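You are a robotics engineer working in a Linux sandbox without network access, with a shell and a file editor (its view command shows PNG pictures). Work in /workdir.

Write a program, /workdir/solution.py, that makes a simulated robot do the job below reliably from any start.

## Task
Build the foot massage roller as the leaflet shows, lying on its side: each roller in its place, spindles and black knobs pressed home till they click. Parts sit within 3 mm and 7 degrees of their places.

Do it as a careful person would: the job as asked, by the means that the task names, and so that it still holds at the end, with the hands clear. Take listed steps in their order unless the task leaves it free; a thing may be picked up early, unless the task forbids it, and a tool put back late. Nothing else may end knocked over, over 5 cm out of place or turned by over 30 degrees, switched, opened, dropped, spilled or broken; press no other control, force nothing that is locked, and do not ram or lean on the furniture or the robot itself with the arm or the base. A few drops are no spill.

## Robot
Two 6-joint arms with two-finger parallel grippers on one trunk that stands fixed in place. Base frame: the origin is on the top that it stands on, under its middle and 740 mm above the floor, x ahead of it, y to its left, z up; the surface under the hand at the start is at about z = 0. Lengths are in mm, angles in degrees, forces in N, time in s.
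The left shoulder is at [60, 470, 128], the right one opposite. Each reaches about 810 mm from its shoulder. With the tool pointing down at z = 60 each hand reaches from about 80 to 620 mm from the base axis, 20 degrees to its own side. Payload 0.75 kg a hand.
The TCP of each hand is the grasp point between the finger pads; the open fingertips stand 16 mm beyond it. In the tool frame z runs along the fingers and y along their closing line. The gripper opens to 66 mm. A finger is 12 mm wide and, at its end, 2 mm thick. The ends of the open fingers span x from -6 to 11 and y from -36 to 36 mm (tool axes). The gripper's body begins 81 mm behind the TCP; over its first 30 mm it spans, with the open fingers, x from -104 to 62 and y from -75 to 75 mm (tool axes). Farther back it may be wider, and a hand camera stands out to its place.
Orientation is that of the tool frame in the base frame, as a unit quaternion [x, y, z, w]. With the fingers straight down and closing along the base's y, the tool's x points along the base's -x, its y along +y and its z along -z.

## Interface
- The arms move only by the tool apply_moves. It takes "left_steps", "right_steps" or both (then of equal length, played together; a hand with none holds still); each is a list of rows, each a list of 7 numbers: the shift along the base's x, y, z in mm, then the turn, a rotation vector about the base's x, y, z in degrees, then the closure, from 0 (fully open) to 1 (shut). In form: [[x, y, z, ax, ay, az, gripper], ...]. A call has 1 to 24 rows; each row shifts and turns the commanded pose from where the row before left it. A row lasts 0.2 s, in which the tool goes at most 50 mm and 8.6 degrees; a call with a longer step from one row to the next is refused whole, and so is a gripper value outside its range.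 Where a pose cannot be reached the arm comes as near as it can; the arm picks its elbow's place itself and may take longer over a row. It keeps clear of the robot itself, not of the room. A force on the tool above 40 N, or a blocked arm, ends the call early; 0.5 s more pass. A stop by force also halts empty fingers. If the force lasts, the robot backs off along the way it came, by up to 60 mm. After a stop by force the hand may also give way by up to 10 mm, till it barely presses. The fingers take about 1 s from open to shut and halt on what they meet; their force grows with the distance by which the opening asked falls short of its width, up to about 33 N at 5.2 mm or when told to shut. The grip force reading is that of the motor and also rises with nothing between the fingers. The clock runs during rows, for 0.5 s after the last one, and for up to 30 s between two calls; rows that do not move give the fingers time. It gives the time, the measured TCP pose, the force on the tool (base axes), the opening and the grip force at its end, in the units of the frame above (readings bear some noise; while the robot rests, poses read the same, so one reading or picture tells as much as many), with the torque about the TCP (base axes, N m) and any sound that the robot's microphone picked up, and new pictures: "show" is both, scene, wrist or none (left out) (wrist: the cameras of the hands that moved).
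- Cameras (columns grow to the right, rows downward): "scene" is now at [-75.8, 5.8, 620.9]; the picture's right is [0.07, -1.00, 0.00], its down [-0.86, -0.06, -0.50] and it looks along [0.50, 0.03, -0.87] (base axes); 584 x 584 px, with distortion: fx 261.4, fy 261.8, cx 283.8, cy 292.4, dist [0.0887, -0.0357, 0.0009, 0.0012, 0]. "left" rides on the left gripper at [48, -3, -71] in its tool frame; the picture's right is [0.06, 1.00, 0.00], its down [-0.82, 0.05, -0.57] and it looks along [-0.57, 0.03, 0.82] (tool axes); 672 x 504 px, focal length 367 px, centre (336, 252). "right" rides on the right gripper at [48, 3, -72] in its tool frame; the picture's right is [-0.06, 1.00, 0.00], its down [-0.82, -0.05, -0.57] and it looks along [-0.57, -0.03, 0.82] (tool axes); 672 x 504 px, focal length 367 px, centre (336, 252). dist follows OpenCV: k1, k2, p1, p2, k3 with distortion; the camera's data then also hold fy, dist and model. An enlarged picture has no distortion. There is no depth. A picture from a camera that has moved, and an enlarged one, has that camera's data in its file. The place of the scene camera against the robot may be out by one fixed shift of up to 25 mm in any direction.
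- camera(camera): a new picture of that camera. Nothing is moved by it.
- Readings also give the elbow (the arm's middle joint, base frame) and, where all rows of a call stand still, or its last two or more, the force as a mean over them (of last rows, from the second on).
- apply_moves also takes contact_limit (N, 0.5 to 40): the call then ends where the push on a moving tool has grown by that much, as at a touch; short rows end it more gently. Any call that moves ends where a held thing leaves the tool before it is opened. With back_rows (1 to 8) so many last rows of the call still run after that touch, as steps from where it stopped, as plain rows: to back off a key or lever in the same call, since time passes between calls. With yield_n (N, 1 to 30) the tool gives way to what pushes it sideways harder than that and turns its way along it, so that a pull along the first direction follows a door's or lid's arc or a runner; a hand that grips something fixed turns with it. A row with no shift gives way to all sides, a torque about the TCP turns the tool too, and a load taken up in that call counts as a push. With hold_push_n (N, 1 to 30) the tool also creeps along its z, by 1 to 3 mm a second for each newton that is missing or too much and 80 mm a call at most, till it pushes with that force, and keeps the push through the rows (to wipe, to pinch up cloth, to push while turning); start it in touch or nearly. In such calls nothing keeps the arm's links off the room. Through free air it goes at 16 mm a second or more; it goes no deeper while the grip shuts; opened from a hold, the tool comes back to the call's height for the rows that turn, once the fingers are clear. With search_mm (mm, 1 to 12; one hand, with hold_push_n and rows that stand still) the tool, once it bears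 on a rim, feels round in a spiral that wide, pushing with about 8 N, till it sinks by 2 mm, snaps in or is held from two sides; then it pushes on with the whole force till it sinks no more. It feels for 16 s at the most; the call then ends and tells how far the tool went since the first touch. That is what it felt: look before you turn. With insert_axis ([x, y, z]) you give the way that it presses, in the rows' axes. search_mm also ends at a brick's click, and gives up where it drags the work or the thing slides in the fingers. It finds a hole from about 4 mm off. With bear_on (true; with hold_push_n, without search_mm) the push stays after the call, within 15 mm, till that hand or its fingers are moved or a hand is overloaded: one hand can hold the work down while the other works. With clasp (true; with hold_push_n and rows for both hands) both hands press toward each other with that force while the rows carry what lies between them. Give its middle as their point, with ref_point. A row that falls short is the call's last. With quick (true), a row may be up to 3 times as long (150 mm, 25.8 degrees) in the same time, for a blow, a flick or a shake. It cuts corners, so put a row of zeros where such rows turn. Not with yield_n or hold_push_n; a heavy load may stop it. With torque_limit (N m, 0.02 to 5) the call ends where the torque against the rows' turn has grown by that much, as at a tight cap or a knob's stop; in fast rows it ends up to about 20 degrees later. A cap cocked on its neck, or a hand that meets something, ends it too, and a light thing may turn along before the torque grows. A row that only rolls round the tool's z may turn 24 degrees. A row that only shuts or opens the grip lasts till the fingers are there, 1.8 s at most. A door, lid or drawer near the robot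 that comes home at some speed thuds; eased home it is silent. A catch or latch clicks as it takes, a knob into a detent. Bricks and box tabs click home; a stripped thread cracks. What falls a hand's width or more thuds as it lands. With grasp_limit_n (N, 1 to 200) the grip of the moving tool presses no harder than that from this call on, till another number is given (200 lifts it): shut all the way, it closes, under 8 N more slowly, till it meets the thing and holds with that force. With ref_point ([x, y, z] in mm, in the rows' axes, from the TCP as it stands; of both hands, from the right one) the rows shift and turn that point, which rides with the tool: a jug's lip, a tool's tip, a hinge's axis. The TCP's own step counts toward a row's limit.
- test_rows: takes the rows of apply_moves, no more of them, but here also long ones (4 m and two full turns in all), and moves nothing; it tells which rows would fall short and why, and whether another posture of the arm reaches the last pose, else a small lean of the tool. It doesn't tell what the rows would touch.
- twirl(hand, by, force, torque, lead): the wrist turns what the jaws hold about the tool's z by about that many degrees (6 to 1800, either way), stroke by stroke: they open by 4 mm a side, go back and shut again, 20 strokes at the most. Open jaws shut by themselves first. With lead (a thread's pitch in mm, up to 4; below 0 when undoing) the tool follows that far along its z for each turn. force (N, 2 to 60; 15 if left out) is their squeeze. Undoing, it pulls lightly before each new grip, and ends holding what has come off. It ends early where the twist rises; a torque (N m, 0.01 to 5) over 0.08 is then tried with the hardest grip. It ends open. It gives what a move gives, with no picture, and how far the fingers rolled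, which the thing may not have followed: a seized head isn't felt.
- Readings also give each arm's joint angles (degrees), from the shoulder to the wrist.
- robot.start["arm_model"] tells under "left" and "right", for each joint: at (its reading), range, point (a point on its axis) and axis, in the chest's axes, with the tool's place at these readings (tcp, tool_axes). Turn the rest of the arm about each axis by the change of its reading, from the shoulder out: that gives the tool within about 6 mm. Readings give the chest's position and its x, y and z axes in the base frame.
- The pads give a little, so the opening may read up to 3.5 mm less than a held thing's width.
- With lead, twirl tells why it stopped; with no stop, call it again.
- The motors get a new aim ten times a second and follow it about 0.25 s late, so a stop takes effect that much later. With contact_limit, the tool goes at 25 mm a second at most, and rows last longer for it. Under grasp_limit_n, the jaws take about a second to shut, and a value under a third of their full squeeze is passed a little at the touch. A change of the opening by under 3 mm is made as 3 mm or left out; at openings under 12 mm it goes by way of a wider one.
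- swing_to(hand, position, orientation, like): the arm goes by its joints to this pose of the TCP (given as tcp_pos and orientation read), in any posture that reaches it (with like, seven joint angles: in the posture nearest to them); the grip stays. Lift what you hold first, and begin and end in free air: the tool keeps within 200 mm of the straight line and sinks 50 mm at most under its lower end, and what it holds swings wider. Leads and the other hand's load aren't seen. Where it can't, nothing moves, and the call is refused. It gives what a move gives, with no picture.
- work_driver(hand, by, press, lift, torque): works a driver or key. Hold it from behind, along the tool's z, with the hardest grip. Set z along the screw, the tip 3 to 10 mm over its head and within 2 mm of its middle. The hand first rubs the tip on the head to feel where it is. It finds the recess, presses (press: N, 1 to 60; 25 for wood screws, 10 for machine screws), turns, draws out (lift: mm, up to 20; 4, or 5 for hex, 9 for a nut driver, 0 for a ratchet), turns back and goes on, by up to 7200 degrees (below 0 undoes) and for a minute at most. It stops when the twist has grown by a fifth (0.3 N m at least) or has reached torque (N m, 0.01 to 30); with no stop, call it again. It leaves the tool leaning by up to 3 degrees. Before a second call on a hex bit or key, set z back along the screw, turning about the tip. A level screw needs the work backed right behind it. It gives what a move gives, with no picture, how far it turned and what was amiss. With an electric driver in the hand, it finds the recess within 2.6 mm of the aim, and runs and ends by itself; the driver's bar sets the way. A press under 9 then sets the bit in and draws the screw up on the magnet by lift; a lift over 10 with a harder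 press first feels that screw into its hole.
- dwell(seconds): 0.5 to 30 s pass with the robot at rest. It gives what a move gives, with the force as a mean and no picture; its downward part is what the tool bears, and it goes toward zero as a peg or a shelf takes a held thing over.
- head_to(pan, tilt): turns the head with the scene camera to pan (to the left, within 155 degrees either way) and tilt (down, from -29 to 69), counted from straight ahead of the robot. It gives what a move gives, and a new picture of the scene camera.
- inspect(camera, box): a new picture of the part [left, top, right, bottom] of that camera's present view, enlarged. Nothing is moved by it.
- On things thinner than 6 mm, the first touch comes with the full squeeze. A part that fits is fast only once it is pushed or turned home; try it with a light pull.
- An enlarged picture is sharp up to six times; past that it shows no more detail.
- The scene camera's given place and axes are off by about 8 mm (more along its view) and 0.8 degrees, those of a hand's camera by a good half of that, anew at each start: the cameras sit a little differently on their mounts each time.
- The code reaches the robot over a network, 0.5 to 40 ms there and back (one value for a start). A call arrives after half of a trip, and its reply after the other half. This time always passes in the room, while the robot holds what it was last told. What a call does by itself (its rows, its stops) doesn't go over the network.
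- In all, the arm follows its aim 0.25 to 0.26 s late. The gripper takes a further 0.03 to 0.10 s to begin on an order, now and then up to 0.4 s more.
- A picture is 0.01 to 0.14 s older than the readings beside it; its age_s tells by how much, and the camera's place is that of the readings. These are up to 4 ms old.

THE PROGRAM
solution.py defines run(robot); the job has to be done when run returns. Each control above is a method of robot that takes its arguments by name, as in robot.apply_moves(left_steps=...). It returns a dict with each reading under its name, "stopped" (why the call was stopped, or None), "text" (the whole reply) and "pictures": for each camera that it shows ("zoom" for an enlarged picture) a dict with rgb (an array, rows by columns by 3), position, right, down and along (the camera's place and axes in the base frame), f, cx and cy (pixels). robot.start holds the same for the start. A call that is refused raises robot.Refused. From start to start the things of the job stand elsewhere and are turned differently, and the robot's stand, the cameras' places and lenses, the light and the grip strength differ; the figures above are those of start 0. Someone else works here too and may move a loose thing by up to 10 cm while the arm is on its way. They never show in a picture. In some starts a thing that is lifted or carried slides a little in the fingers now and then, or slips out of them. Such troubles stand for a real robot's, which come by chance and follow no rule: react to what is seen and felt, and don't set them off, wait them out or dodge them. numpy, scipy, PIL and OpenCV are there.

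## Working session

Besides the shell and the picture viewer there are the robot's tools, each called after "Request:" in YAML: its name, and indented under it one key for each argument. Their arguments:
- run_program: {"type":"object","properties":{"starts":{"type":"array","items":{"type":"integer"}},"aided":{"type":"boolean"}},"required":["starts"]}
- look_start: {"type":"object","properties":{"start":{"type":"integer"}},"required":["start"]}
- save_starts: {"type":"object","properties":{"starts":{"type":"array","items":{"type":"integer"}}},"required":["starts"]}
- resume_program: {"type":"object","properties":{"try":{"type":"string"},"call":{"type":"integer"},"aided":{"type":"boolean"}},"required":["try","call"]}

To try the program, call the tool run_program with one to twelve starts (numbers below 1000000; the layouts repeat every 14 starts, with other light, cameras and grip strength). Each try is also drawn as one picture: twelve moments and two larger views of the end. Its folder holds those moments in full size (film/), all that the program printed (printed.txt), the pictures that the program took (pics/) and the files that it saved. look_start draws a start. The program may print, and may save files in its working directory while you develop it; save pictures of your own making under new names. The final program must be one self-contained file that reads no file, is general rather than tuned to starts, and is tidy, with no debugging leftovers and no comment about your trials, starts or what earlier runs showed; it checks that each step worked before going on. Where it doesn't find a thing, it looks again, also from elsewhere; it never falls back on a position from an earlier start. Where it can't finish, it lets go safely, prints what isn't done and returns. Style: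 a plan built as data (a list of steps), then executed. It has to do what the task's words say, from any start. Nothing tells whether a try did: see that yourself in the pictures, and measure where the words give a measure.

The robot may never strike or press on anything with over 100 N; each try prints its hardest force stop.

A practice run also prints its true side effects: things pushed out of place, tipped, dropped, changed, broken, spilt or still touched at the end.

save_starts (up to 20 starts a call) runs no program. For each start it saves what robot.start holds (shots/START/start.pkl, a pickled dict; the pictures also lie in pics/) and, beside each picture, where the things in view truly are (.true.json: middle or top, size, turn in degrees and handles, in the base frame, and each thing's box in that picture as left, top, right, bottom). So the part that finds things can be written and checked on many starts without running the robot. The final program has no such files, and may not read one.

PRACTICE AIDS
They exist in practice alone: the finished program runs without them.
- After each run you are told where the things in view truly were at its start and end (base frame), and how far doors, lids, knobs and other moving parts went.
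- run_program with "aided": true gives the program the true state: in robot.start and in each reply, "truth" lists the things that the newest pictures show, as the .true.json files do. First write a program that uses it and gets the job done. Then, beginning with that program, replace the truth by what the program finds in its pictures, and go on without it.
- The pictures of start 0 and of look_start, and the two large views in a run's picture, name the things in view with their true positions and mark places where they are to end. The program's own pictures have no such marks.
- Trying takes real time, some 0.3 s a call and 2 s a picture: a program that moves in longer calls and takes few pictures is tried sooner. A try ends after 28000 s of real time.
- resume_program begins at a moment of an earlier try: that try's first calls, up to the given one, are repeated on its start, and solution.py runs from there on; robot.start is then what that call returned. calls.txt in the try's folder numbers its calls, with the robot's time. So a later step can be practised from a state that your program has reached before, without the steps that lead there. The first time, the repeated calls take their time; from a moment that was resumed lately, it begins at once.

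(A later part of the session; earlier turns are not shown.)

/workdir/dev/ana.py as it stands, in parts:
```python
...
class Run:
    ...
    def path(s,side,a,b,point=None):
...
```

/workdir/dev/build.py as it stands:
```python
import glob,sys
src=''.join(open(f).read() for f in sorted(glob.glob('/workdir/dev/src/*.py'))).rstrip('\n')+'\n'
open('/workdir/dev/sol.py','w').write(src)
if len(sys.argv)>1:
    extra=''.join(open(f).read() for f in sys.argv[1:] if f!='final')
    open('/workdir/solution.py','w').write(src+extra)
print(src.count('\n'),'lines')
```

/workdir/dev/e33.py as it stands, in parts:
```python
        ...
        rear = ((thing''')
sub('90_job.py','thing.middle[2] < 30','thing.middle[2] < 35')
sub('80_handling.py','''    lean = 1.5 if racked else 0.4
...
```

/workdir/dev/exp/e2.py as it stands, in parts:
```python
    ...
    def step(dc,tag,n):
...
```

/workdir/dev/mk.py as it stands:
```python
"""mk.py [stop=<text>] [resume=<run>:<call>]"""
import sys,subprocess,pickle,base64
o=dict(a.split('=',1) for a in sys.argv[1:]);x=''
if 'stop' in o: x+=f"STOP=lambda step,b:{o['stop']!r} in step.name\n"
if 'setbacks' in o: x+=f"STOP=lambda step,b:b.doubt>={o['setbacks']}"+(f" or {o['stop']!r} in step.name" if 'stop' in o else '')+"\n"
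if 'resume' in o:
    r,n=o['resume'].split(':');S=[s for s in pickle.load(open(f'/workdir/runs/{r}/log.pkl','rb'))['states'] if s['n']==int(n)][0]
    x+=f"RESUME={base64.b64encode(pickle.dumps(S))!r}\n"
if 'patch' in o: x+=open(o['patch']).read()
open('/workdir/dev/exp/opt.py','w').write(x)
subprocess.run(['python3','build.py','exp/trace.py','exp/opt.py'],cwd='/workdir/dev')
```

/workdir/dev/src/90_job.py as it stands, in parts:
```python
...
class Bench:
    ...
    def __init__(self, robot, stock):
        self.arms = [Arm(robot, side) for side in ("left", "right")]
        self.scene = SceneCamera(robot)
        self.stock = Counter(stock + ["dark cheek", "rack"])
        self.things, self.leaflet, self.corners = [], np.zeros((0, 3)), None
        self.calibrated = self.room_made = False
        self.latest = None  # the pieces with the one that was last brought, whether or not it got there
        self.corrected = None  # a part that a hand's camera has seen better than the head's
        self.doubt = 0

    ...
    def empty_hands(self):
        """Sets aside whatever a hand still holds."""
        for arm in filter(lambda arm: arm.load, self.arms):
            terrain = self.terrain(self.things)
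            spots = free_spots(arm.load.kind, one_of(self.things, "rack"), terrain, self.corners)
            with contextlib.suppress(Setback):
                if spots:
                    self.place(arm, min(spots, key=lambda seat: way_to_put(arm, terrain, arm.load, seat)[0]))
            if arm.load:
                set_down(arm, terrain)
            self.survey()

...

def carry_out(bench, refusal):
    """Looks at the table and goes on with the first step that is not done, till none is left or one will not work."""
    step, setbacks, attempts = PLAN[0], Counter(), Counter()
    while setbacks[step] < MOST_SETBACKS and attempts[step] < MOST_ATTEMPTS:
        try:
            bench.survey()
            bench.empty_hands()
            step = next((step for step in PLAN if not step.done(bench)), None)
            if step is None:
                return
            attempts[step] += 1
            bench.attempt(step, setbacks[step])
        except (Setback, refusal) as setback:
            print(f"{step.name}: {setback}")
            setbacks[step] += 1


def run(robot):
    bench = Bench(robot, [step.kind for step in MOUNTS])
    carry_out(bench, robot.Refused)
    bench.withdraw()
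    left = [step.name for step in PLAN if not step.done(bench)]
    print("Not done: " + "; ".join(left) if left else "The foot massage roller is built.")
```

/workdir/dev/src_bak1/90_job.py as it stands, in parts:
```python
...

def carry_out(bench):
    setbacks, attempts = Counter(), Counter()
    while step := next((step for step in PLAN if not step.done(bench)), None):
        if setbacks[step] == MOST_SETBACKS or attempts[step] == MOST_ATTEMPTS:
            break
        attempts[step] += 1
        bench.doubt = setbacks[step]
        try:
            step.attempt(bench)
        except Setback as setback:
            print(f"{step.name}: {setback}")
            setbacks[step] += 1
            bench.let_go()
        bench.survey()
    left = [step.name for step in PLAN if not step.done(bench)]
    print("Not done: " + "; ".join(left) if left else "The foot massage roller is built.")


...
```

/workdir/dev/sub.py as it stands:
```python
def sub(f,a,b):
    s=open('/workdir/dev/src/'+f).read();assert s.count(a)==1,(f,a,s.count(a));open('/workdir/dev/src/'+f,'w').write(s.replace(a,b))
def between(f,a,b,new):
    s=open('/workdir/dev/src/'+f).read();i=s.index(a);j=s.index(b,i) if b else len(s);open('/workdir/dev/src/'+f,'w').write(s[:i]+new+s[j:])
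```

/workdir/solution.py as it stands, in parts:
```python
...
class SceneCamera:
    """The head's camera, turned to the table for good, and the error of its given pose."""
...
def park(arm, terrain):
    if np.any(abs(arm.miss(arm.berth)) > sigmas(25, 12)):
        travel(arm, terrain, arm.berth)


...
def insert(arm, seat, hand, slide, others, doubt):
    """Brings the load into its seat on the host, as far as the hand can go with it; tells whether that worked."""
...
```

```bash
cd /workdir; ls pics | head; python3 - <<'EOF'
import cv2,numpy as np
ims=[cv2.imread(f'/workdir/runs/002_start5/pics/00{k}_zoom.png') for k in range(2,7)]
print([i.shape for i in ims])
ims=[cv2.resize(i,(560,int(560*i.shape[0]/i.shape[1]))) for i in ims]
H=max(i.shape[0] for i in ims); ims=[np.pad(i,((0,H-i.shape[0]),(0,0),(0,0))) for i in ims]+[np.zeros((H,560,3),np.uint8)]
cv2.imwrite('/workdir/dev/m1.png',np.vstack([np.hstack(ims[:3]),np.hstack(ims[3:])]))
EOF
```

```text
[(584, 584, 3), (584, 584, 3), (584, 584, 3), (584, 584, 3), (584, 584, 3)]
```

View /workdir/dev/m1.png

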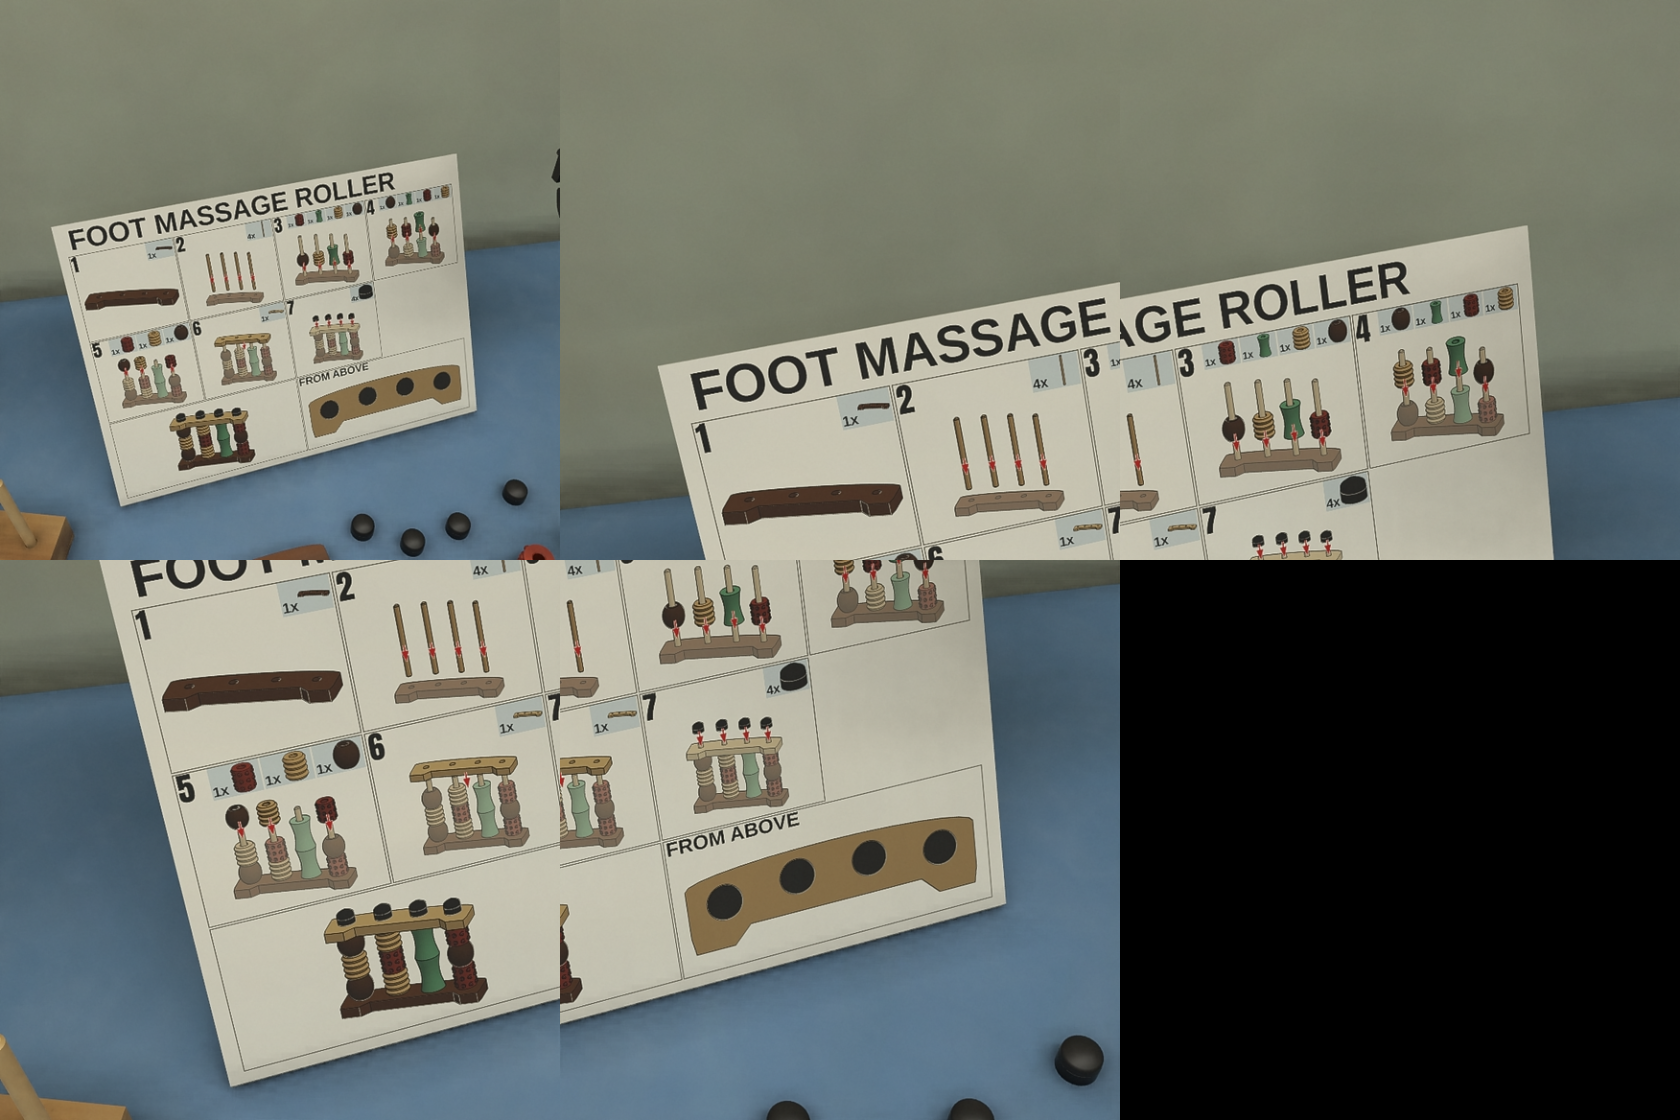

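```bash
cd /workdir/dev; cat > /tmp/e.py <<'EOF'
import sys; sys.path.insert(0,'/workdir/dev')
from sub import sub
sub('90_job.py',"""        self.scene = SceneCamera(robot)
""","""        self.scene = SceneCamera(robot)
        self.troubles = Setback, robot.Refused, ValueError  # the last where nothing can be fitted to a picture
""")
sub('90_job.py',"""            with contextlib.suppress(Setback):
                park(arm, terrain)
            if arm.load:
                with contextlib.suppress(Setback):
""","""            with contextlib.suppress(*self.troubles):
                park(arm, terrain)
            if arm.load:
                with contextlib.suppress(*self.troubles):
""")
sub('90_job.py',"def carry_out(bench, refusal):","def carry_out(bench):")
sub('90_job.py',"""        except (Setback, refusal) as setback:
            print(f"{step.name}: {setback}")
""","""        except bench.troubles as trouble:
            print(f"{step.name}: {trouble}")
""")
sub('90_job.py',"carry_out(bench, robot.Refused)","carry_out(bench)")
EOF
python3 /tmp/e.py; python3 build.py final; tail -28 ../solution.py; grep -n "carry_out\|Refused" exp/trace.py mk.py exp/drop*.py; python3 -c "import numpy as np; print(issubclass(np.linalg.LinAlgError, ValueError))"
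```

```text
2288 lines
PLAN = build_plan()
MOUNTS = [step for step in PLAN if isinstance(step, Mount)]
MOST_SETBACKS, MOST_ATTEMPTS = 12, 24  # at one step


def carry_out(bench):
    """Looks at the table and goes on with the first step that is not done, till none is left or one will not work."""
    step, setbacks, attempts = PLAN[0], Counter(), Counter()
    while setbacks[step] < MOST_SETBACKS and attempts[step] < MOST_ATTEMPTS:
        try:
            bench.survey()
            bench.empty_hands()
            step = next((step for step in PLAN if not step.done(bench)), None)
            if step is None:
                return
            attempts[step] += 1
            bench.attempt(step, setbacks[step])
        except bench.troubles as trouble:
            print(f"{step.name}: {trouble}")
            setbacks[step] += 1


def run(robot):
    bench = Bench(robot, [step.kind for step in MOUNTS])
    carry_out(bench)
    bench.withdraw()
    left = [step.name for step in PLAN if not step.done(bench)]
    print("Not done: " + "; ".join(left) if left else "The foot massage roller is built.")
exp/trace.py:10:        s.r,s.n,s.t,s.start,s.Refused,s.calls,s.last=robot,n,0,robot.start,robot.Refused,[],robot.start
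exp/trace.py:91:            b=_restore(S,TAP);carry_out(b,robot.Refused);b.withdraw();print([s.name for s in PLAN if not s.done(b)])
True
```

```bash
cd /workdir/dev; sed -i 's/carry_out(b,robot.Refused)/b.troubles=(Setback,robot.Refused);carry_out(b)/' exp/trace.py; cp ../solution.py final_v2.py
```

```text
(no output)
```

Request:
run_program:
  starts: [162,163,164,165,166,167,168,169,170,171,172,173]

```text
start 162: the program ran to its end; ended at 1481 s after 981 calls; force stops 0; side effects: none; picture: runs/055_start162/film.png
truly, at the start (base frame, mm): dark cheek middle [268.0, 9.0, 8.0], turned -85.0 degrees; pale cheek middle [120.0, 44.0, 7.0], turned -84.0 degrees; ball roller middle [190.0, 253.0, 18.0], turned -98.0 degrees; ribbed roller middle [125.0, 189.0, 18.0], turned -97.0 degrees; ball roller middle [124.0, 348.0, 18.0], turned -73.0 degrees; ribbed roller middle [205.0, -148.0, 18.0], turned -113.0 degrees; studded roller middle [85.0, 280.0, 18.0], turned -81.0 degrees; ribbed roller middle [194.0, 188.0, 18.0], turned -105.0 degrees; spool roller middle [96.0, -119.0, 27.0], turned -69.0 degrees; spool roller middle [121.0, -337.0, 27.0], turned -59.0 degrees; studded roller middle [26.0, -198.0, 18.0], turned -101.0 degrees; ball roller middle [184.0, -235.0, 18.0], turned -86.0 degrees; studded roller middle [215.0, -317.0, 18.0], turned -66.0 degrees; wooden spindle middle [342.0, 302.0, 78.0], turned -117.0 degrees; end knob middle [202.0, -48.0, 10.0], turned -67.0 degrees; wooden spindle middle [322.0, 263.0, 78.0], turned -117.0 degrees
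truly, at the end (base frame, mm): dark cheek middle [259.0, 11.0, 8.0], turned -85.0 degrees; pale cheek middle [259.0, 12.0, 131.0], turned -85.0 degrees; ball roller middle [256.0, 87.0, 34.0], turned -107.0 degrees; ribbed roller middle [255.0, 86.0, 70.0], turned -17.0 degrees; ball roller middle [256.0, 86.0, 106.0], turned 12.0 degrees; ribbed roller middle [265.0, 37.0, 106.0], turned -172.0 degrees; studded roller middle [265.0, 37.0, 70.0], turned 33.0 degrees; ribbed roller middle [265.0, 37.0, 34.0], turned -170.0 degrees; spool roller middle [269.0, -13.0, 43.0], turned -148.0 degrees; spool roller middle [270.0, -12.0, 97.0], turned -153.0 degrees; studded roller middle [270.0, -63.0, 106.0], turned -139.0 degrees; ball roller middle [269.0, -62.0, 70.0], turned -50.0 degrees; studded roller middle [269.0, -62.0, 34.0], turned 6.0 degrees; end knob middle [255.0, 86.0, 148.0], turned -115.0 degrees; wooden spindle middle [270.0, -13.0, 76.0], turned -85.0 degrees; end knob middle [265.0, 37.0, 148.0], turned -138.0 degrees
The foot massage roller is built.

start 163: the program ran to its end; ended at 1415 s after 920 calls; force stops 0; side effects: none; picture: runs/055_start163/film.png
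truly, at the start (base frame, mm): dark cheek middle [228.0, 16.0, 8.0], turned -85.0 degrees; pale cheek middle [102.0, -19.0, 7.0], turned -93.0 degrees; ball roller middle [225.0, 256.0, 18.0], turned -118.0 degrees; ribbed roller middle [131.0, 204.0, 18.0], turned -86.0 degrees; ball roller middle [35.0, 324.0, 18.0], turned -81.0 degrees; ribbed roller middle [250.0, -160.0, 18.0], turned -98.0 degrees; studded roller middle [23.0, 197.0, 18.0], turned -105.0 degrees; ribbed roller middle [99.0, 125.0, 18.0], turned -125.0 degrees; spool roller middle [72.0, -163.0, 27.0], turned -76.0 degrees; spool roller middle [52.0, -271.0, 27.0], turned -124.0 degrees; studded roller middle [134.0, -194.0, 18.0], turned -114.0 degrees; ball roller middle [249.0, -231.0, 18.0], turned -86.0 degrees; studded roller middle [148.0, -336.0, 18.0], turned -114.0 degrees; wooden spindle middle [329.0, 299.0, 78.0], turned -94.0 degrees; end knob middle [333.0, -34.0, 10.0], turned -80.0 degrees; wooden spindle middle [326.0, 255.0, 78.0], turned -94.0 degrees
truly, at the end (base frame, mm): dark cheek middle [225.0, 10.0, 8.0], turned -86.0 degrees; pale cheek middle [224.0, 10.0, 131.0], turned -86.0 degrees; ball roller middle [223.0, 86.0, 34.0], turned 179.0 degrees; ribbed roller middle [231.0, 35.0, 34.0], turned -35.0 degrees; ball roller middle [223.0, 85.0, 106.0], turned 23.0 degrees; ribbed roller middle [231.0, 35.0, 106.0], turned -137.0 degrees; studded roller middle [234.0, -65.0, 106.0], turned -36.0 degrees; ribbed roller middle [222.0, 85.0, 70.0], turned -83.0 degrees; spool roller middle [235.0, -14.0, 43.0], turned -153.0 degrees; spool roller middle [235.0, -14.0, 97.0], turned 157.0 degrees; studded roller middle [234.0, -65.0, 34.0], turned -130.0 degrees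; ball roller middle [234.0, -64.0, 70.0], turned -50.0 degrees; studded roller middle [232.0, 35.0, 70.0], turned 168.0 degrees; end knob middle [234.0, -65.0, 148.0], turned -114.0 degrees; wooden spindle middle [235.0, -14.0, 76.0], turned -82.0 degrees; end knob middle [235.0, -14.0, 148.0], turned -94.0 degrees
The foot massage roller is built.

start 164: the program ran to its end; ended at 1336 s after 888 calls; force stops 0; side effects: none; picture: runs/055_start164/film.png
truly, at the start (base frame, mm): dark cheek middle [214.0, 143.0, 8.0], turned -122.0 degrees; pale cheek middle [89.0, 149.0, 7.0], turned -88.0 degrees; ball roller middle [199.0, 380.0, 18.0], turned -72.0 degrees; ribbed roller middle [131.0, 289.0, 18.0], turned -90.0 degrees; ball roller middle [227.0, 466.0, 18.0], turned -76.0 degrees; ribbed roller middle [191.0, -44.0, 18.0], turned -69.0 degrees; studded roller middle [64.0, 301.0, 18.0], turned -66.0 degrees; ribbed roller middle [216.0, 291.0, 18.0], turned -67.0 degrees; spool roller middle [97.0, -11.0, 27.0], turned -96.0 degrees; spool roller middle [90.0, -225.0, 27.0], turned -55.0 degrees; studded roller middle [24.0, -102.0, 18.0], turned -112.0 degrees; ball roller middle [219.0, -120.0, 18.0], turned -71.0 degrees; studded roller middle [107.0, -92.0, 18.0], turned -125.0 degrees; wooden spindle middle [361.0, 454.0, 78.0], turned -90.0 degrees; end knob middle [345.0, 71.0, 10.0], turned -109.0 degrees; wooden spindle middle [361.0, 410.0, 78.0], turned -90.0 degrees
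truly, at the end (base frame, mm): dark cheek middle [210.0, 142.0, 8.0], turned -121.0 degrees; pale cheek middle [210.0, 143.0, 131.0], turned -121.0 degrees; ball roller middle [174.0, 76.0, 70.0], turned -154.0 degrees; ribbed roller middle [251.0, 204.0, 70.0], turned -34.0 degrees; studded roller middle [230.0, 160.0, 70.0], turned 25.0 degrees; ribbed roller middle [231.0, 159.0, 34.0], turned -145.0 degrees; spool roller middle [204.0, 116.0, 97.0], turned -153.0 degrees; spool roller middle [205.0, 117.0, 43.0], turned -70.0 degrees; ball roller middle [252.0, 205.0, 34.0], turned -82.0 degrees; studded roller middle [175.0, 76.0, 34.0], turned -162.0 degrees; end knob middle [252.0, 205.0, 148.0], turned -117.0 degrees; end knob middle [230.0, 159.0, 148.0], turned -111.0 degrees; end knob middle [175.0, 76.0, 148.0], turned -80.0 degrees; end knob middle [205.0, 117.0, 148.0], turned -130.0 degrees; spindle rack middle [358.0, 389.0, 20.0], turned -90.0 degrees
the ribbed roller of layer 3 on spindle 2: the ribbed roller does not lie as it was seen
The foot massage roller is built.

start 165: the program ran to its end; ended at 1639 s after 1123 calls; force stops 0; side effects: none; picture: runs/055_start165/film.png
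truly, at the start (base frame, mm): dark cheek middle [186.0, -20.0, 8.0], turned -103.0 degrees; pale cheek middle [90.0, -25.0, 7.0], turned -90.0 degrees; ball roller middle [201.0, 245.0, 18.0], turned -75.0 degrees; ribbed roller middle [90.0, 162.0, 18.0], turned -95.0 degrees; ball roller middle [31.0, 291.0, 18.0], turned -117.0 degrees; ribbed roller middle [288.0, -88.0, 18.0], turned -91.0 degrees; studded roller middle [122.0, 242.0, 18.0], turned -125.0 degrees; ribbed roller middle [212.0, 142.0, 18.0], turned -81.0 degrees; spool roller middle [17.0, -95.0, 27.0], turned -84.0 degrees; spool roller middle [18.0, -313.0, 27.0], turned -81.0 degrees; studded roller middle [-7.0, -198.0, 18.0], turned -115.0 degrees; ball roller middle [243.0, -259.0, 18.0], turned -63.0 degrees; studded roller middle [122.0, -301.0, 18.0], turned -74.0 degrees; wooden spindle middle [298.0, 210.0, 78.0], turned -73.0 degrees; end knob middle [386.0, -148.0, 10.0], turned -90.0 degrees; wooden spindle middle [310.0, 168.0, 78.0], turned -73.0 degrees
truly, at the end (base frame, mm): dark cheek middle [184.0, -25.0, 8.0], turned -101.0 degrees; pale cheek middle [183.0, -24.0, 131.0], turned -101.0 degrees; ball roller middle [201.0, 49.0, 34.0], turned -99.0 degrees; ribbed roller middle [197.0, -2.0, 106.0], turned -32.0 degrees; ribbed roller middle [197.0, -1.0, 34.0], turned 2.0 degrees; studded roller middle [197.0, -2.0, 70.0], turned -88.0 degrees; ribbed roller middle [202.0, 49.0, 70.0], turned -36.0 degrees; spool roller middle [187.0, -51.0, 43.0], turned -56.0 degrees; spool roller middle [188.0, -51.0, 97.0], turned -121.0 degrees; studded roller middle [173.0, -100.0, 106.0], turned -175.0 degrees; ball roller middle [174.0, -99.0, 70.0], turned -80.0 degrees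; studded roller middle [173.0, -100.0, 34.0], turned -93.0 degrees; end knob middle [202.0, 48.0, 148.0], turned -90.0 degrees; wooden spindle middle [187.0, -51.0, 76.0], turned -107.0 degrees; end knob middle [173.0, -99.0, 148.0], turned -128.0 degrees; wooden spindle middle [197.0, -2.0, 76.0], turned -100.0 degrees
the ribbed roller of layer 2 on spindle 1: the ribbed roller does not lie as it was seen
The foot massage roller is built.

start 166: the program ran to its end; ended at 1477 s after 990 calls; force stops 0; side effects: none; picture: runs/055_start166/film.png
truly, at the start (base frame, mm): dark cheek middle [234.0, -39.0, 8.0], turned -105.0 degrees; pale cheek middle [116.0, -11.0, 7.0], turned -76.0 degrees; ball roller middle [230.0, 110.0, 18.0], turned -76.0 degrees; ribbed roller middle [100.0, 166.0, 18.0], turned -109.0 degrees; ball roller middle [48.0, 230.0, 18.0], turned -84.0 degrees; ribbed roller middle [339.0, -67.0, 18.0], turned -55.0 degrees; studded roller middle [135.0, 257.0, 18.0], turned -54.0 degrees; ribbed roller middle [320.0, 126.0, 18.0], turned -92.0 degrees; spool roller middle [24.0, -126.0, 27.0], turned -87.0 degrees; spool roller middle [4.0, -244.0, 27.0], turned -91.0 degrees; studded roller middle [139.0, -158.0, 18.0], turned -94.0 degrees; ball roller middle [225.0, -213.0, 18.0], turned -104.0 degrees; studded roller middle [83.0, -269.0, 18.0], turned -124.0 degrees; wooden spindle middle [307.0, 323.0, 78.0], turned -70.0 degrees; end knob middle [172.0, -223.0, 10.0], turned -67.0 degrees; wooden spindle middle [322.0, 281.0, 78.0], turned -70.0 degrees
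truly, at the end (base frame, mm): dark cheek middle [231.0, -35.0, 8.0], turned -105.0 degrees; pale cheek middle [231.0, -35.0, 131.0], turned -105.0 degrees; ball roller middle [254.0, 36.0, 34.0], turned -73.0 degrees; ribbed roller middle [246.0, -14.0, 106.0], turned -44.0 degrees; ball roller middle [254.0, 36.0, 106.0], turned -2.0 degrees; ribbed roller middle [247.0, -13.0, 34.0], turned 5.0 degrees; studded roller middle [247.0, -13.0, 70.0], turned 16.0 degrees; ribbed roller middle [255.0, 36.0, 70.0], turned -51.0 degrees; spool roller middle [234.0, -62.0, 43.0], turned -54.0 degrees; spool roller middle [233.0, -62.0, 97.0], turned -121.0 degrees; studded roller middle [215.0, -108.0, 34.0], turned 119.0 degrees; ball roller middle [216.0, -108.0, 70.0], turned -94.0 degrees; studded roller middle [216.0, -109.0, 106.0], turned 100.0 degrees; end knob middle [215.0, -109.0, 148.0], turned -94.0 degrees; end knob middle [246.0, -13.0, 148.0], turned 8.0 degrees; end knob middle [254.0, 36.0, 148.0], turned -18.0 degrees
the spool roller of layer 1 on spindle 3: the spool roller does not lie as it was seen
The foot massage roller is built.

start 167: the program ran to its end; ended at 1734 s after 1153 calls; force stops 0; side effects: none; picture: runs/055_start167/film.png
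truly, at the start (base frame, mm): dark cheek middle [146.0, -2.0, 8.0], turned 88.0 degrees; pale cheek middle [253.0, -5.0, 7.0], turned 107.0 degrees; ball roller middle [127.0, -222.0, 18.0], turned 109.0 degrees; ribbed roller middle [236.0, -148.0, 18.0], turned 56.0 degrees; ball roller middle [252.0, -278.0, 18.0], turned 90.0 degrees; ribbed roller middle [193.0, 182.0, 18.0], turned 120.0 degrees; studded roller middle [306.0, -218.0, 18.0], turned 98.0 degrees; ribbed roller middle [77.0, -55.0, 18.0], turned 94.0 degrees; spool roller middle [358.0, 80.0, 27.0], turned 95.0 degrees; spool roller middle [245.0, 332.0, 27.0], turned 123.0 degrees; studded roller middle [98.0, 272.0, 18.0], turned 80.0 degrees; ball roller middle [126.0, 153.0, 18.0], turned 125.0 degrees; studded roller middle [236.0, 254.0, 18.0], turned 121.0 degrees; wooden spindle middle [40.0, -256.0, 78.0], turned 90.0 degrees; end knob middle [75.0, 80.0, 10.0], turned 63.0 degrees; wooden spindle middle [40.0, -212.0, 78.0], turned 90.0 degrees
truly, at the end (base frame, mm): dark cheek middle [243.0, 4.0, 8.0], turned 77.0 degrees; pale cheek middle [243.0, 5.0, 131.0], turned 77.0 degrees; ball roller middle [222.0, -68.0, 106.0], turned 58.0 degrees; ribbed roller middle [229.0, -18.0, 34.0], turned 132.0 degrees; ball roller middle [222.0, -68.0, 34.0], turned 122.0 degrees; ribbed roller middle [223.0, -68.0, 70.0], turned 148.0 degrees; studded roller middle [229.0, -18.0, 70.0], turned 111.0 degrees; ribbed roller middle [229.0, -18.0, 106.0], turned 154.0 degrees; spool roller middle [239.0, 31.0, 43.0], turned 45.0 degrees; spool roller middle [239.0, 30.0, 97.0], turned 25.0 degrees; studded roller middle [256.0, 79.0, 106.0], turned 134.0 degrees; ball roller middle [256.0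, 78.0, 70.0], turned -176.0 degrees; studded roller middle [256.0, 78.0, 34.0], turned 45.0 degrees; end knob middle [222.0, -68.0, 148.0], turned 84.0 degrees; end knob middle [256.0, 78.0, 148.0], turned 171.0 degrees; end knob middle [229.0, -18.0, 148.0], turned 148.0 degrees
laying out the parts: the pale cheek slipped out of the fingers
The foot massage roller is built.

start 168: the program ran to its end; ended at 1395 s after 915 calls; force stops 0; side effects: none; picture: runs/055_start168/film.png
truly, at the start (base frame, mm): dark cheek middle [242.0, 9.0, 8.0], turned -96.0 degrees; pale cheek middle [130.0, 3.0, 7.0], turned -86.0 degrees; ball roller middle [153.0, 159.0, 18.0], turned -69.0 degrees; ribbed roller middle [81.0, 200.0, 18.0], turned -96.0 degrees; ball roller middle [183.0, 381.0, 18.0], turned -92.0 degrees; ribbed roller middle [235.0, -130.0, 18.0], turned -108.0 degrees; studded roller middle [55.0, 262.0, 18.0], turned -114.0 degrees; ribbed roller middle [248.0, 188.0, 18.0], turned -68.0 degrees; spool roller middle [99.0, -160.0, 27.0], turned -112.0 degrees; spool roller middle [127.0, -300.0, 27.0], turned -117.0 degrees; studded roller middle [-15.0, -129.0, 18.0], turned -88.0 degrees; ball roller middle [251.0, -198.0, 18.0], turned -98.0 degrees; studded roller middle [183.0, -234.0, 18.0], turned -85.0 degrees; wooden spindle middle [349.0, 325.0, 78.0], turned -94.0 degrees; end knob middle [352.0, -105.0, 10.0], turned -111.0 degrees; wooden spindle middle [346.0, 281.0, 78.0], turned -94.0 degrees
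truly, at the end (base frame, mm): dark cheek middle [240.0, 10.0, 8.0], turned -93.0 degrees; pale cheek middle [239.0, 10.0, 131.0], turned -93.0 degrees; ball roller middle [248.0, 85.0, 34.0], turned -28.0 degrees; ribbed roller middle [248.0, 84.0, 70.0], turned -23.0 degrees; ball roller middle [247.0, 85.0, 106.0], turned 70.0 degrees; ribbed roller middle [249.0, 35.0, 106.0], turned -139.0 degrees; studded roller middle [250.0, 35.0, 70.0], turned -36.0 degrees; ribbed roller middle [250.0, 34.0, 34.0], turned -139.0 degrees; spool roller middle [246.0, -16.0, 97.0], turned -173.0 degrees; spool roller middle [247.0, -15.0, 43.0], turned -75.0 degrees; studded roller middle [238.0, -65.0, 106.0], turned -111.0 degrees; ball roller middle [239.0, -64.0, 70.0], turned -90.0 degrees; studded roller middle [240.0, -65.0, 34.0], turned -67.0 degrees; wooden spindle middle [239.0, -65.0, 76.0], turned -103.0 degrees; end knob middle [250.0, 34.0, 148.0], turned -129.0 degrees; wooden spindle middle [247.0, -15.0, 76.0], turned -74.0 degrees
the ball roller of layer 1 on spindle 1: the ball roller does not lie as it was seen
The foot massage roller is built.

start 169: the program ran to its end; ended at 1603 s after 1082 calls; force stops 0; side effects: none; picture: runs/055_start169/film.png
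truly, at the start (base frame, mm): dark cheek middle [234.0, -5.0, 8.0], turned -96.0 degrees; pale cheek middle [97.0, 17.0, 7.0], turned -93.0 degrees; ball roller middle [110.0, 186.0, 18.0], turned -108.0 degrees; ribbed roller middle [207.0, 135.0, 18.0], turned -69.0 degrees; ball roller middle [122.0, 342.0, 18.0], turned -106.0 degrees; ribbed roller middle [232.0, -158.0, 18.0], turned -125.0 degrees; studded roller middle [132.0, 274.0, 18.0], turned -88.0 degrees; ribbed roller middle [209.0, 206.0, 18.0], turned -101.0 degrees; spool roller middle [96.0, -163.0, 27.0], turned -81.0 degrees; spool roller middle [17.0, -277.0, 27.0], turned -117.0 degrees; studded roller middle [10.0, -111.0, 18.0], turned -114.0 degrees; ball roller middle [190.0, -235.0, 18.0], turned -101.0 degrees; studded roller middle [181.0, -322.0, 18.0], turned -88.0 degrees; wooden spindle middle [298.0, 300.0, 78.0], turned -80.0 degrees; end knob middle [368.0, -60.0, 10.0], turned -115.0 degrees; wooden spindle middle [306.0, 257.0, 78.0], turned -80.0 degrees
truly, at the end (base frame, mm): dark cheek middle [229.0, -9.0, 8.0], turned -97.0 degrees; pale cheek middle [228.0, -9.0, 131.0], turned -97.0 degrees; ball roller middle [242.0, 65.0, 34.0], turned -80.0 degrees; ribbed roller middle [242.0, 65.0, 70.0], turned -61.0 degrees; ribbed roller middle [240.0, 14.0, 106.0], turned -174.0 degrees; studded roller middle [240.0, 14.0, 70.0], turned -139.0 degrees; ribbed roller middle [240.0, 15.0, 34.0], turned -162.0 degrees; spool roller middle [234.0, -35.0, 43.0], turned -166.0 degrees; spool roller middle [233.0, -35.0, 97.0], turned 147.0 degrees; studded roller middle [223.0, -84.0, 106.0], turned -156.0 degrees; ball roller middle [223.0, -85.0, 70.0], turned -94.0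 degrees; studded roller middle [222.0, -84.0, 34.0], turned -124.0 degrees; end knob middle [242.0, 65.0, 148.0], turned -138.0 degrees; end knob middle [234.0, -35.0, 148.0], turned -32.0 degrees; end knob middle [240.0, 14.0, 148.0], turned -165.0 degrees; end knob middle [223.0, -84.0, 148.0], turned -103.0 degrees
The foot massage roller is built.

start 170: the program ran to its end; ended at 1502 s after 964 calls; force stops 0; side effects: none; picture: runs/055_start170/film.png
truly, at the start (base frame, mm): dark cheek middle [198.0, 13.0, 8.0], turned -83.0 degrees; pale cheek middle [107.0, 42.0, 7.0], turned -86.0 degrees; ball roller middle [279.0, 300.0, 18.0], turned -83.0 degrees; ribbed roller middle [113.0, 208.0, 18.0], turned -92.0 degrees; ball roller middle [22.0, 303.0, 18.0], turned -117.0 degrees; ribbed roller middle [222.0, -154.0, 18.0], turned -80.0 degrees; studded roller middle [170.0, 279.0, 18.0], turned -99.0 degrees; ribbed roller middle [211.0, 157.0, 18.0], turned -67.0 degrees; spool roller middle [156.0, -137.0, 27.0], turned -83.0 degrees; spool roller middle [130.0, -323.0, 27.0], turned -114.0 degrees; studded roller middle [73.0, -242.0, 18.0], turned -89.0 degrees; ball roller middle [240.0, -224.0, 18.0], turned -72.0 degrees; studded roller middle [227.0, -342.0, 18.0], turned -82.0 degrees; end knob middle [339.0, -48.0, 10.0], turned -85.0 degrees; wooden spindle middle [360.0, 304.0, 78.0], turned -92.0 degrees; end knob middle [342.0, -180.0, 10.0], turned -96.0 degrees
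truly, at the end (base frame, mm): dark cheek middle [199.0, 11.0, 8.0], turned -86.0 degrees; pale cheek middle [199.0, 12.0, 131.0], turned -87.0 degrees; ball roller middle [198.0, 86.0, 34.0], turned -123.0 degrees; ribbed roller middle [198.0, 86.0, 70.0], turned -47.0 degrees; ball roller middle [197.0, 87.0, 106.0], turned -31.0 degrees; ribbed roller middle [206.0, 38.0, 106.0], turned -98.0 degrees; studded roller middle [206.0, 37.0, 70.0], turned -100.0 degrees; ribbed roller middle [206.0, 36.0, 34.0], turned -177.0 degrees; spool roller middle [210.0, -13.0, 43.0], turned -97.0 degrees; spool roller middle [209.0, -13.0, 97.0], turned -144.0 degrees; studded roller middle [207.0, -64.0, 106.0], turned -148.0 degrees; ball roller middle [208.0, -64.0, 70.0], turned -37.0 degrees; studded roller middle [207.0, -63.0, 34.0], turned -45.0 degrees; wooden spindle middle [207.0, -63.0, 76.0], turned -124.0 degrees; end knob middle [198.0, 87.0, 148.0], turned -113.0 degrees; wooden spindle middle [209.0, -13.0, 76.0], turned -126.0 degrees
The foot massage roller is built.

start 171: the program ran to its end; ended at 1440 s after 960 calls; force stops 0; side effects: none; picture: runs/055_start171/film.png
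truly, at the start (base frame, mm): dark cheek middle [234.0, 12.0, 8.0], turned -101.0 degrees; pale cheek middle [107.0, -9.0, 7.0], turned -90.0 degrees; ball roller middle [187.0, 201.0, 18.0], turned -66.0 degrees; ribbed roller middle [85.0, 186.0, 18.0], turned -112.0 degrees; ball roller middle [231.0, 357.0, 18.0], turned -76.0 degrees; ribbed roller middle [185.0, -156.0, 18.0], turned -82.0 degrees; studded roller middle [187.0, 280.0, 18.0], turned -112.0 degrees; ribbed roller middle [264.0, 161.0, 18.0], turned -69.0 degrees; spool roller middle [69.0, -153.0, 27.0], turned -62.0 degrees; spool roller middle [41.0, -253.0, 27.0], turned -57.0 degrees; studded roller middle [147.0, -235.0, 18.0], turned -97.0 degrees; ball roller middle [244.0, -216.0, 18.0], turned -75.0 degrees; studded roller middle [201.0, -299.0, 18.0], turned -93.0 degrees; wooden spindle middle [338.0, 345.0, 78.0], turned -92.0 degrees; end knob middle [327.0, -132.0, 10.0], turned -96.0 degrees; wooden spindle middle [337.0, 301.0, 78.0], turned -92.0 degrees
truly, at the end (base frame, mm): dark cheek middle [233.0, 17.0, 8.0], turned -101.0 degrees; pale cheek middle [233.0, 18.0, 131.0], turned -101.0 degrees; ball roller middle [251.0, 89.0, 34.0], turned -41.0 degrees; ribbed roller middle [250.0, 90.0, 70.0], turned -71.0 degrees; ball roller middle [251.0, 90.0, 106.0], turned -149.0 degrees; ribbed roller middle [245.0, 40.0, 106.0], turned -133.0 degrees; studded roller middle [246.0, 39.0, 70.0], turned -176.0 degrees; ribbed roller middle [246.0, 40.0, 34.0], turned 132.0 degrees; spool roller middle [237.0, -9.0, 43.0], turned -144.0 degrees; spool roller middle [236.0, -10.0, 97.0], turned -134.0 degrees; studded roller middle [222.0, -57.0, 34.0], turned -60.0 degrees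; ball roller middle [222.0, -57.0, 70.0], turned -52.0 degrees; studded roller middle [222.0, -57.0, 106.0], turned -45.0 degrees; wooden spindle middle [222.0, -57.0, 76.0], turned -113.0 degrees; end knob middle [251.0, 90.0, 148.0], turned -137.0 degrees; wooden spindle middle [236.0, -9.0, 76.0], turned -91.0 degrees
The foot massage roller is built.

start 172: the program ran to its end; ended at 1659 s after 1065 calls; force stops 0; side effects: none; picture: runs/055_start172/film.png
truly, at the start (base frame, mm): dark cheek middle [124.0, 24.0, 8.0], turned 92.0 degrees; pale cheek middle [292.0, -45.0, 7.0], turned 90.0 degrees; ball roller middle [170.0, -227.0, 18.0], turned 66.0 degrees; ribbed roller middle [191.0, -50.0, 18.0], turned 82.0 degrees; ball roller middle [170.0, -301.0, 18.0], turned 121.0 degrees; ribbed roller middle [200.0, 80.0, 18.0], turned 68.0 degrees; studded roller middle [256.0, -254.0, 18.0], turned 87.0 degrees; ribbed roller middle [148.0, -126.0, 18.0], turned 96.0 degrees; spool roller middle [276.0, 178.0, 27.0], turned 116.0 degrees; spool roller middle [198.0, 361.0, 27.0], turned 75.0 degrees; studded roller middle [340.0, 234.0, 18.0], turned 92.0 degrees; ball roller middle [172.0, 183.0, 18.0], turned 84.0 degrees; studded roller middle [100.0, 326.0, 18.0], turned 87.0 degrees; wooden spindle middle [76.0, -274.0, 78.0], turned 104.0 degrees; end knob middle [19.0, 177.0, 10.0], turned 86.0 degrees; wooden spindle middle [65.0, -231.0, 78.0], turned 104.0 degrees
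truly, at the end (base frame, mm): dark cheek middle [263.0, -1.0, 8.0], turned 75.0 degrees; pale cheek middle [262.0, -2.0, 131.0], turned 75.0 degrees; ball roller middle [240.0, -73.0, 34.0], turned 60.0 degrees; ribbed roller middle [249.0, -23.0, 34.0], turned 64.0 degrees; ball roller middle [240.0, -73.0, 106.0], turned 146.0 degrees; ribbed roller middle [249.0, -24.0, 106.0], turned 64.0 degrees; studded roller middle [249.0, -23.0, 70.0], turned 89.0 degrees; ribbed roller middle [241.0, -72.0, 70.0], turned -9.0 degrees; spool roller middle [260.0, 25.0, 43.0], turned 34.0 degrees; spool roller middle [261.0, 25.0, 97.0], turned -12.0 degrees; studded roller middle [279.0, 73.0, 34.0], turned 87.0 degrees; ball roller middle [279.0, 73.0, 70.0], turned 44.0 degrees; studded roller middle [278.0, 72.0, 106.0], turned 174.0 degrees; end knob middle [279.0, 72.0, 148.0], turned 149.0 degrees; end knob middle [249.0, -23.0, 148.0], turned 129.0 degrees; end knob middle [241.0, -73.0, 148.0], turned 172.0 degrees
laying out the parts: the pale cheek does not lie as it was seen
The foot massage roller is built.

start 173: the program ran to its end; ended at 1499 s after 1011 calls; force stops 0; side effects: none; picture: runs/055_start173/film.png
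truly, at the start (base frame, mm): dark cheek middle [225.0, -6.0, 8.0], turned -79.0 degrees; pale cheek middle [102.0, -75.0, 7.0], turned -87.0 degrees; ball roller middle [196.0, 312.0, 18.0], turned -117.0 degrees; ribbed roller middle [43.0, 124.0, 18.0], turned -71.0 degrees; ball roller middle [194.0, 214.0, 18.0], turned -95.0 degrees; ribbed roller middle [194.0, -163.0, 18.0], turned -81.0 degrees; studded roller middle [21.0, 246.0, 18.0], turned -104.0 degrees; ribbed roller middle [126.0, 188.0, 18.0], turned -75.0 degrees; spool roller middle [29.0, -111.0, 27.0], turned -79.0 degrees; spool roller middle [222.0, -355.0, 27.0], turned -114.0 degrees; studded roller middle [57.0, -229.0, 18.0], turned -99.0 degrees; ball roller middle [187.0, -238.0, 18.0], turned -80.0 degrees; studded roller middle [206.0, -296.0, 18.0], turned -72.0 degrees; wooden spindle middle [330.0, 307.0, 78.0], turned -105.0 degrees; end knob middle [253.0, -191.0, 10.0], turned -76.0 degrees; wooden spindle middle [318.0, 265.0, 78.0], turned -105.0 degrees
truly, at the end (base frame, mm): dark cheek middle [219.0, -5.0, 8.0], turned -80.0 degrees; pale cheek middle [219.0, -5.0, 131.0], turned -80.0 degrees; ribbed roller middle [223.0, 21.0, 106.0], turned -73.0 degrees; ball roller middle [210.0, 70.0, 34.0], turned -127.0 degrees; ribbed roller middle [209.0, 70.0, 70.0], turned -116.0 degrees; studded roller middle [235.0, -78.0, 106.0], turned -33.0 degrees; ribbed roller middle [222.0, 22.0, 34.0], turned 20.0 degrees; spool roller middle [232.0, -27.0, 97.0], turned -147.0 degrees; spool roller middle [232.0, -27.0, 43.0], turned -54.0 degrees; studded roller middle [223.0, 21.0, 70.0], turned 179.0 degrees; ball roller middle [235.0, -78.0, 70.0], turned -50.0 degrees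; studded roller middle [235.0, -78.0, 34.0], turned -68.0 degrees; wooden spindle middle [235.0, -78.0, 76.0], turned -99.0 degrees; end knob middle [209.0, 70.0, 148.0], turned -98.0 degrees; wooden spindle middle [232.0, -28.0, 76.0], turned -99.0 degrees; end knob middle [236.0, -78.0, 148.0], turned -97.0 degrees
The foot massage roller is built.
```

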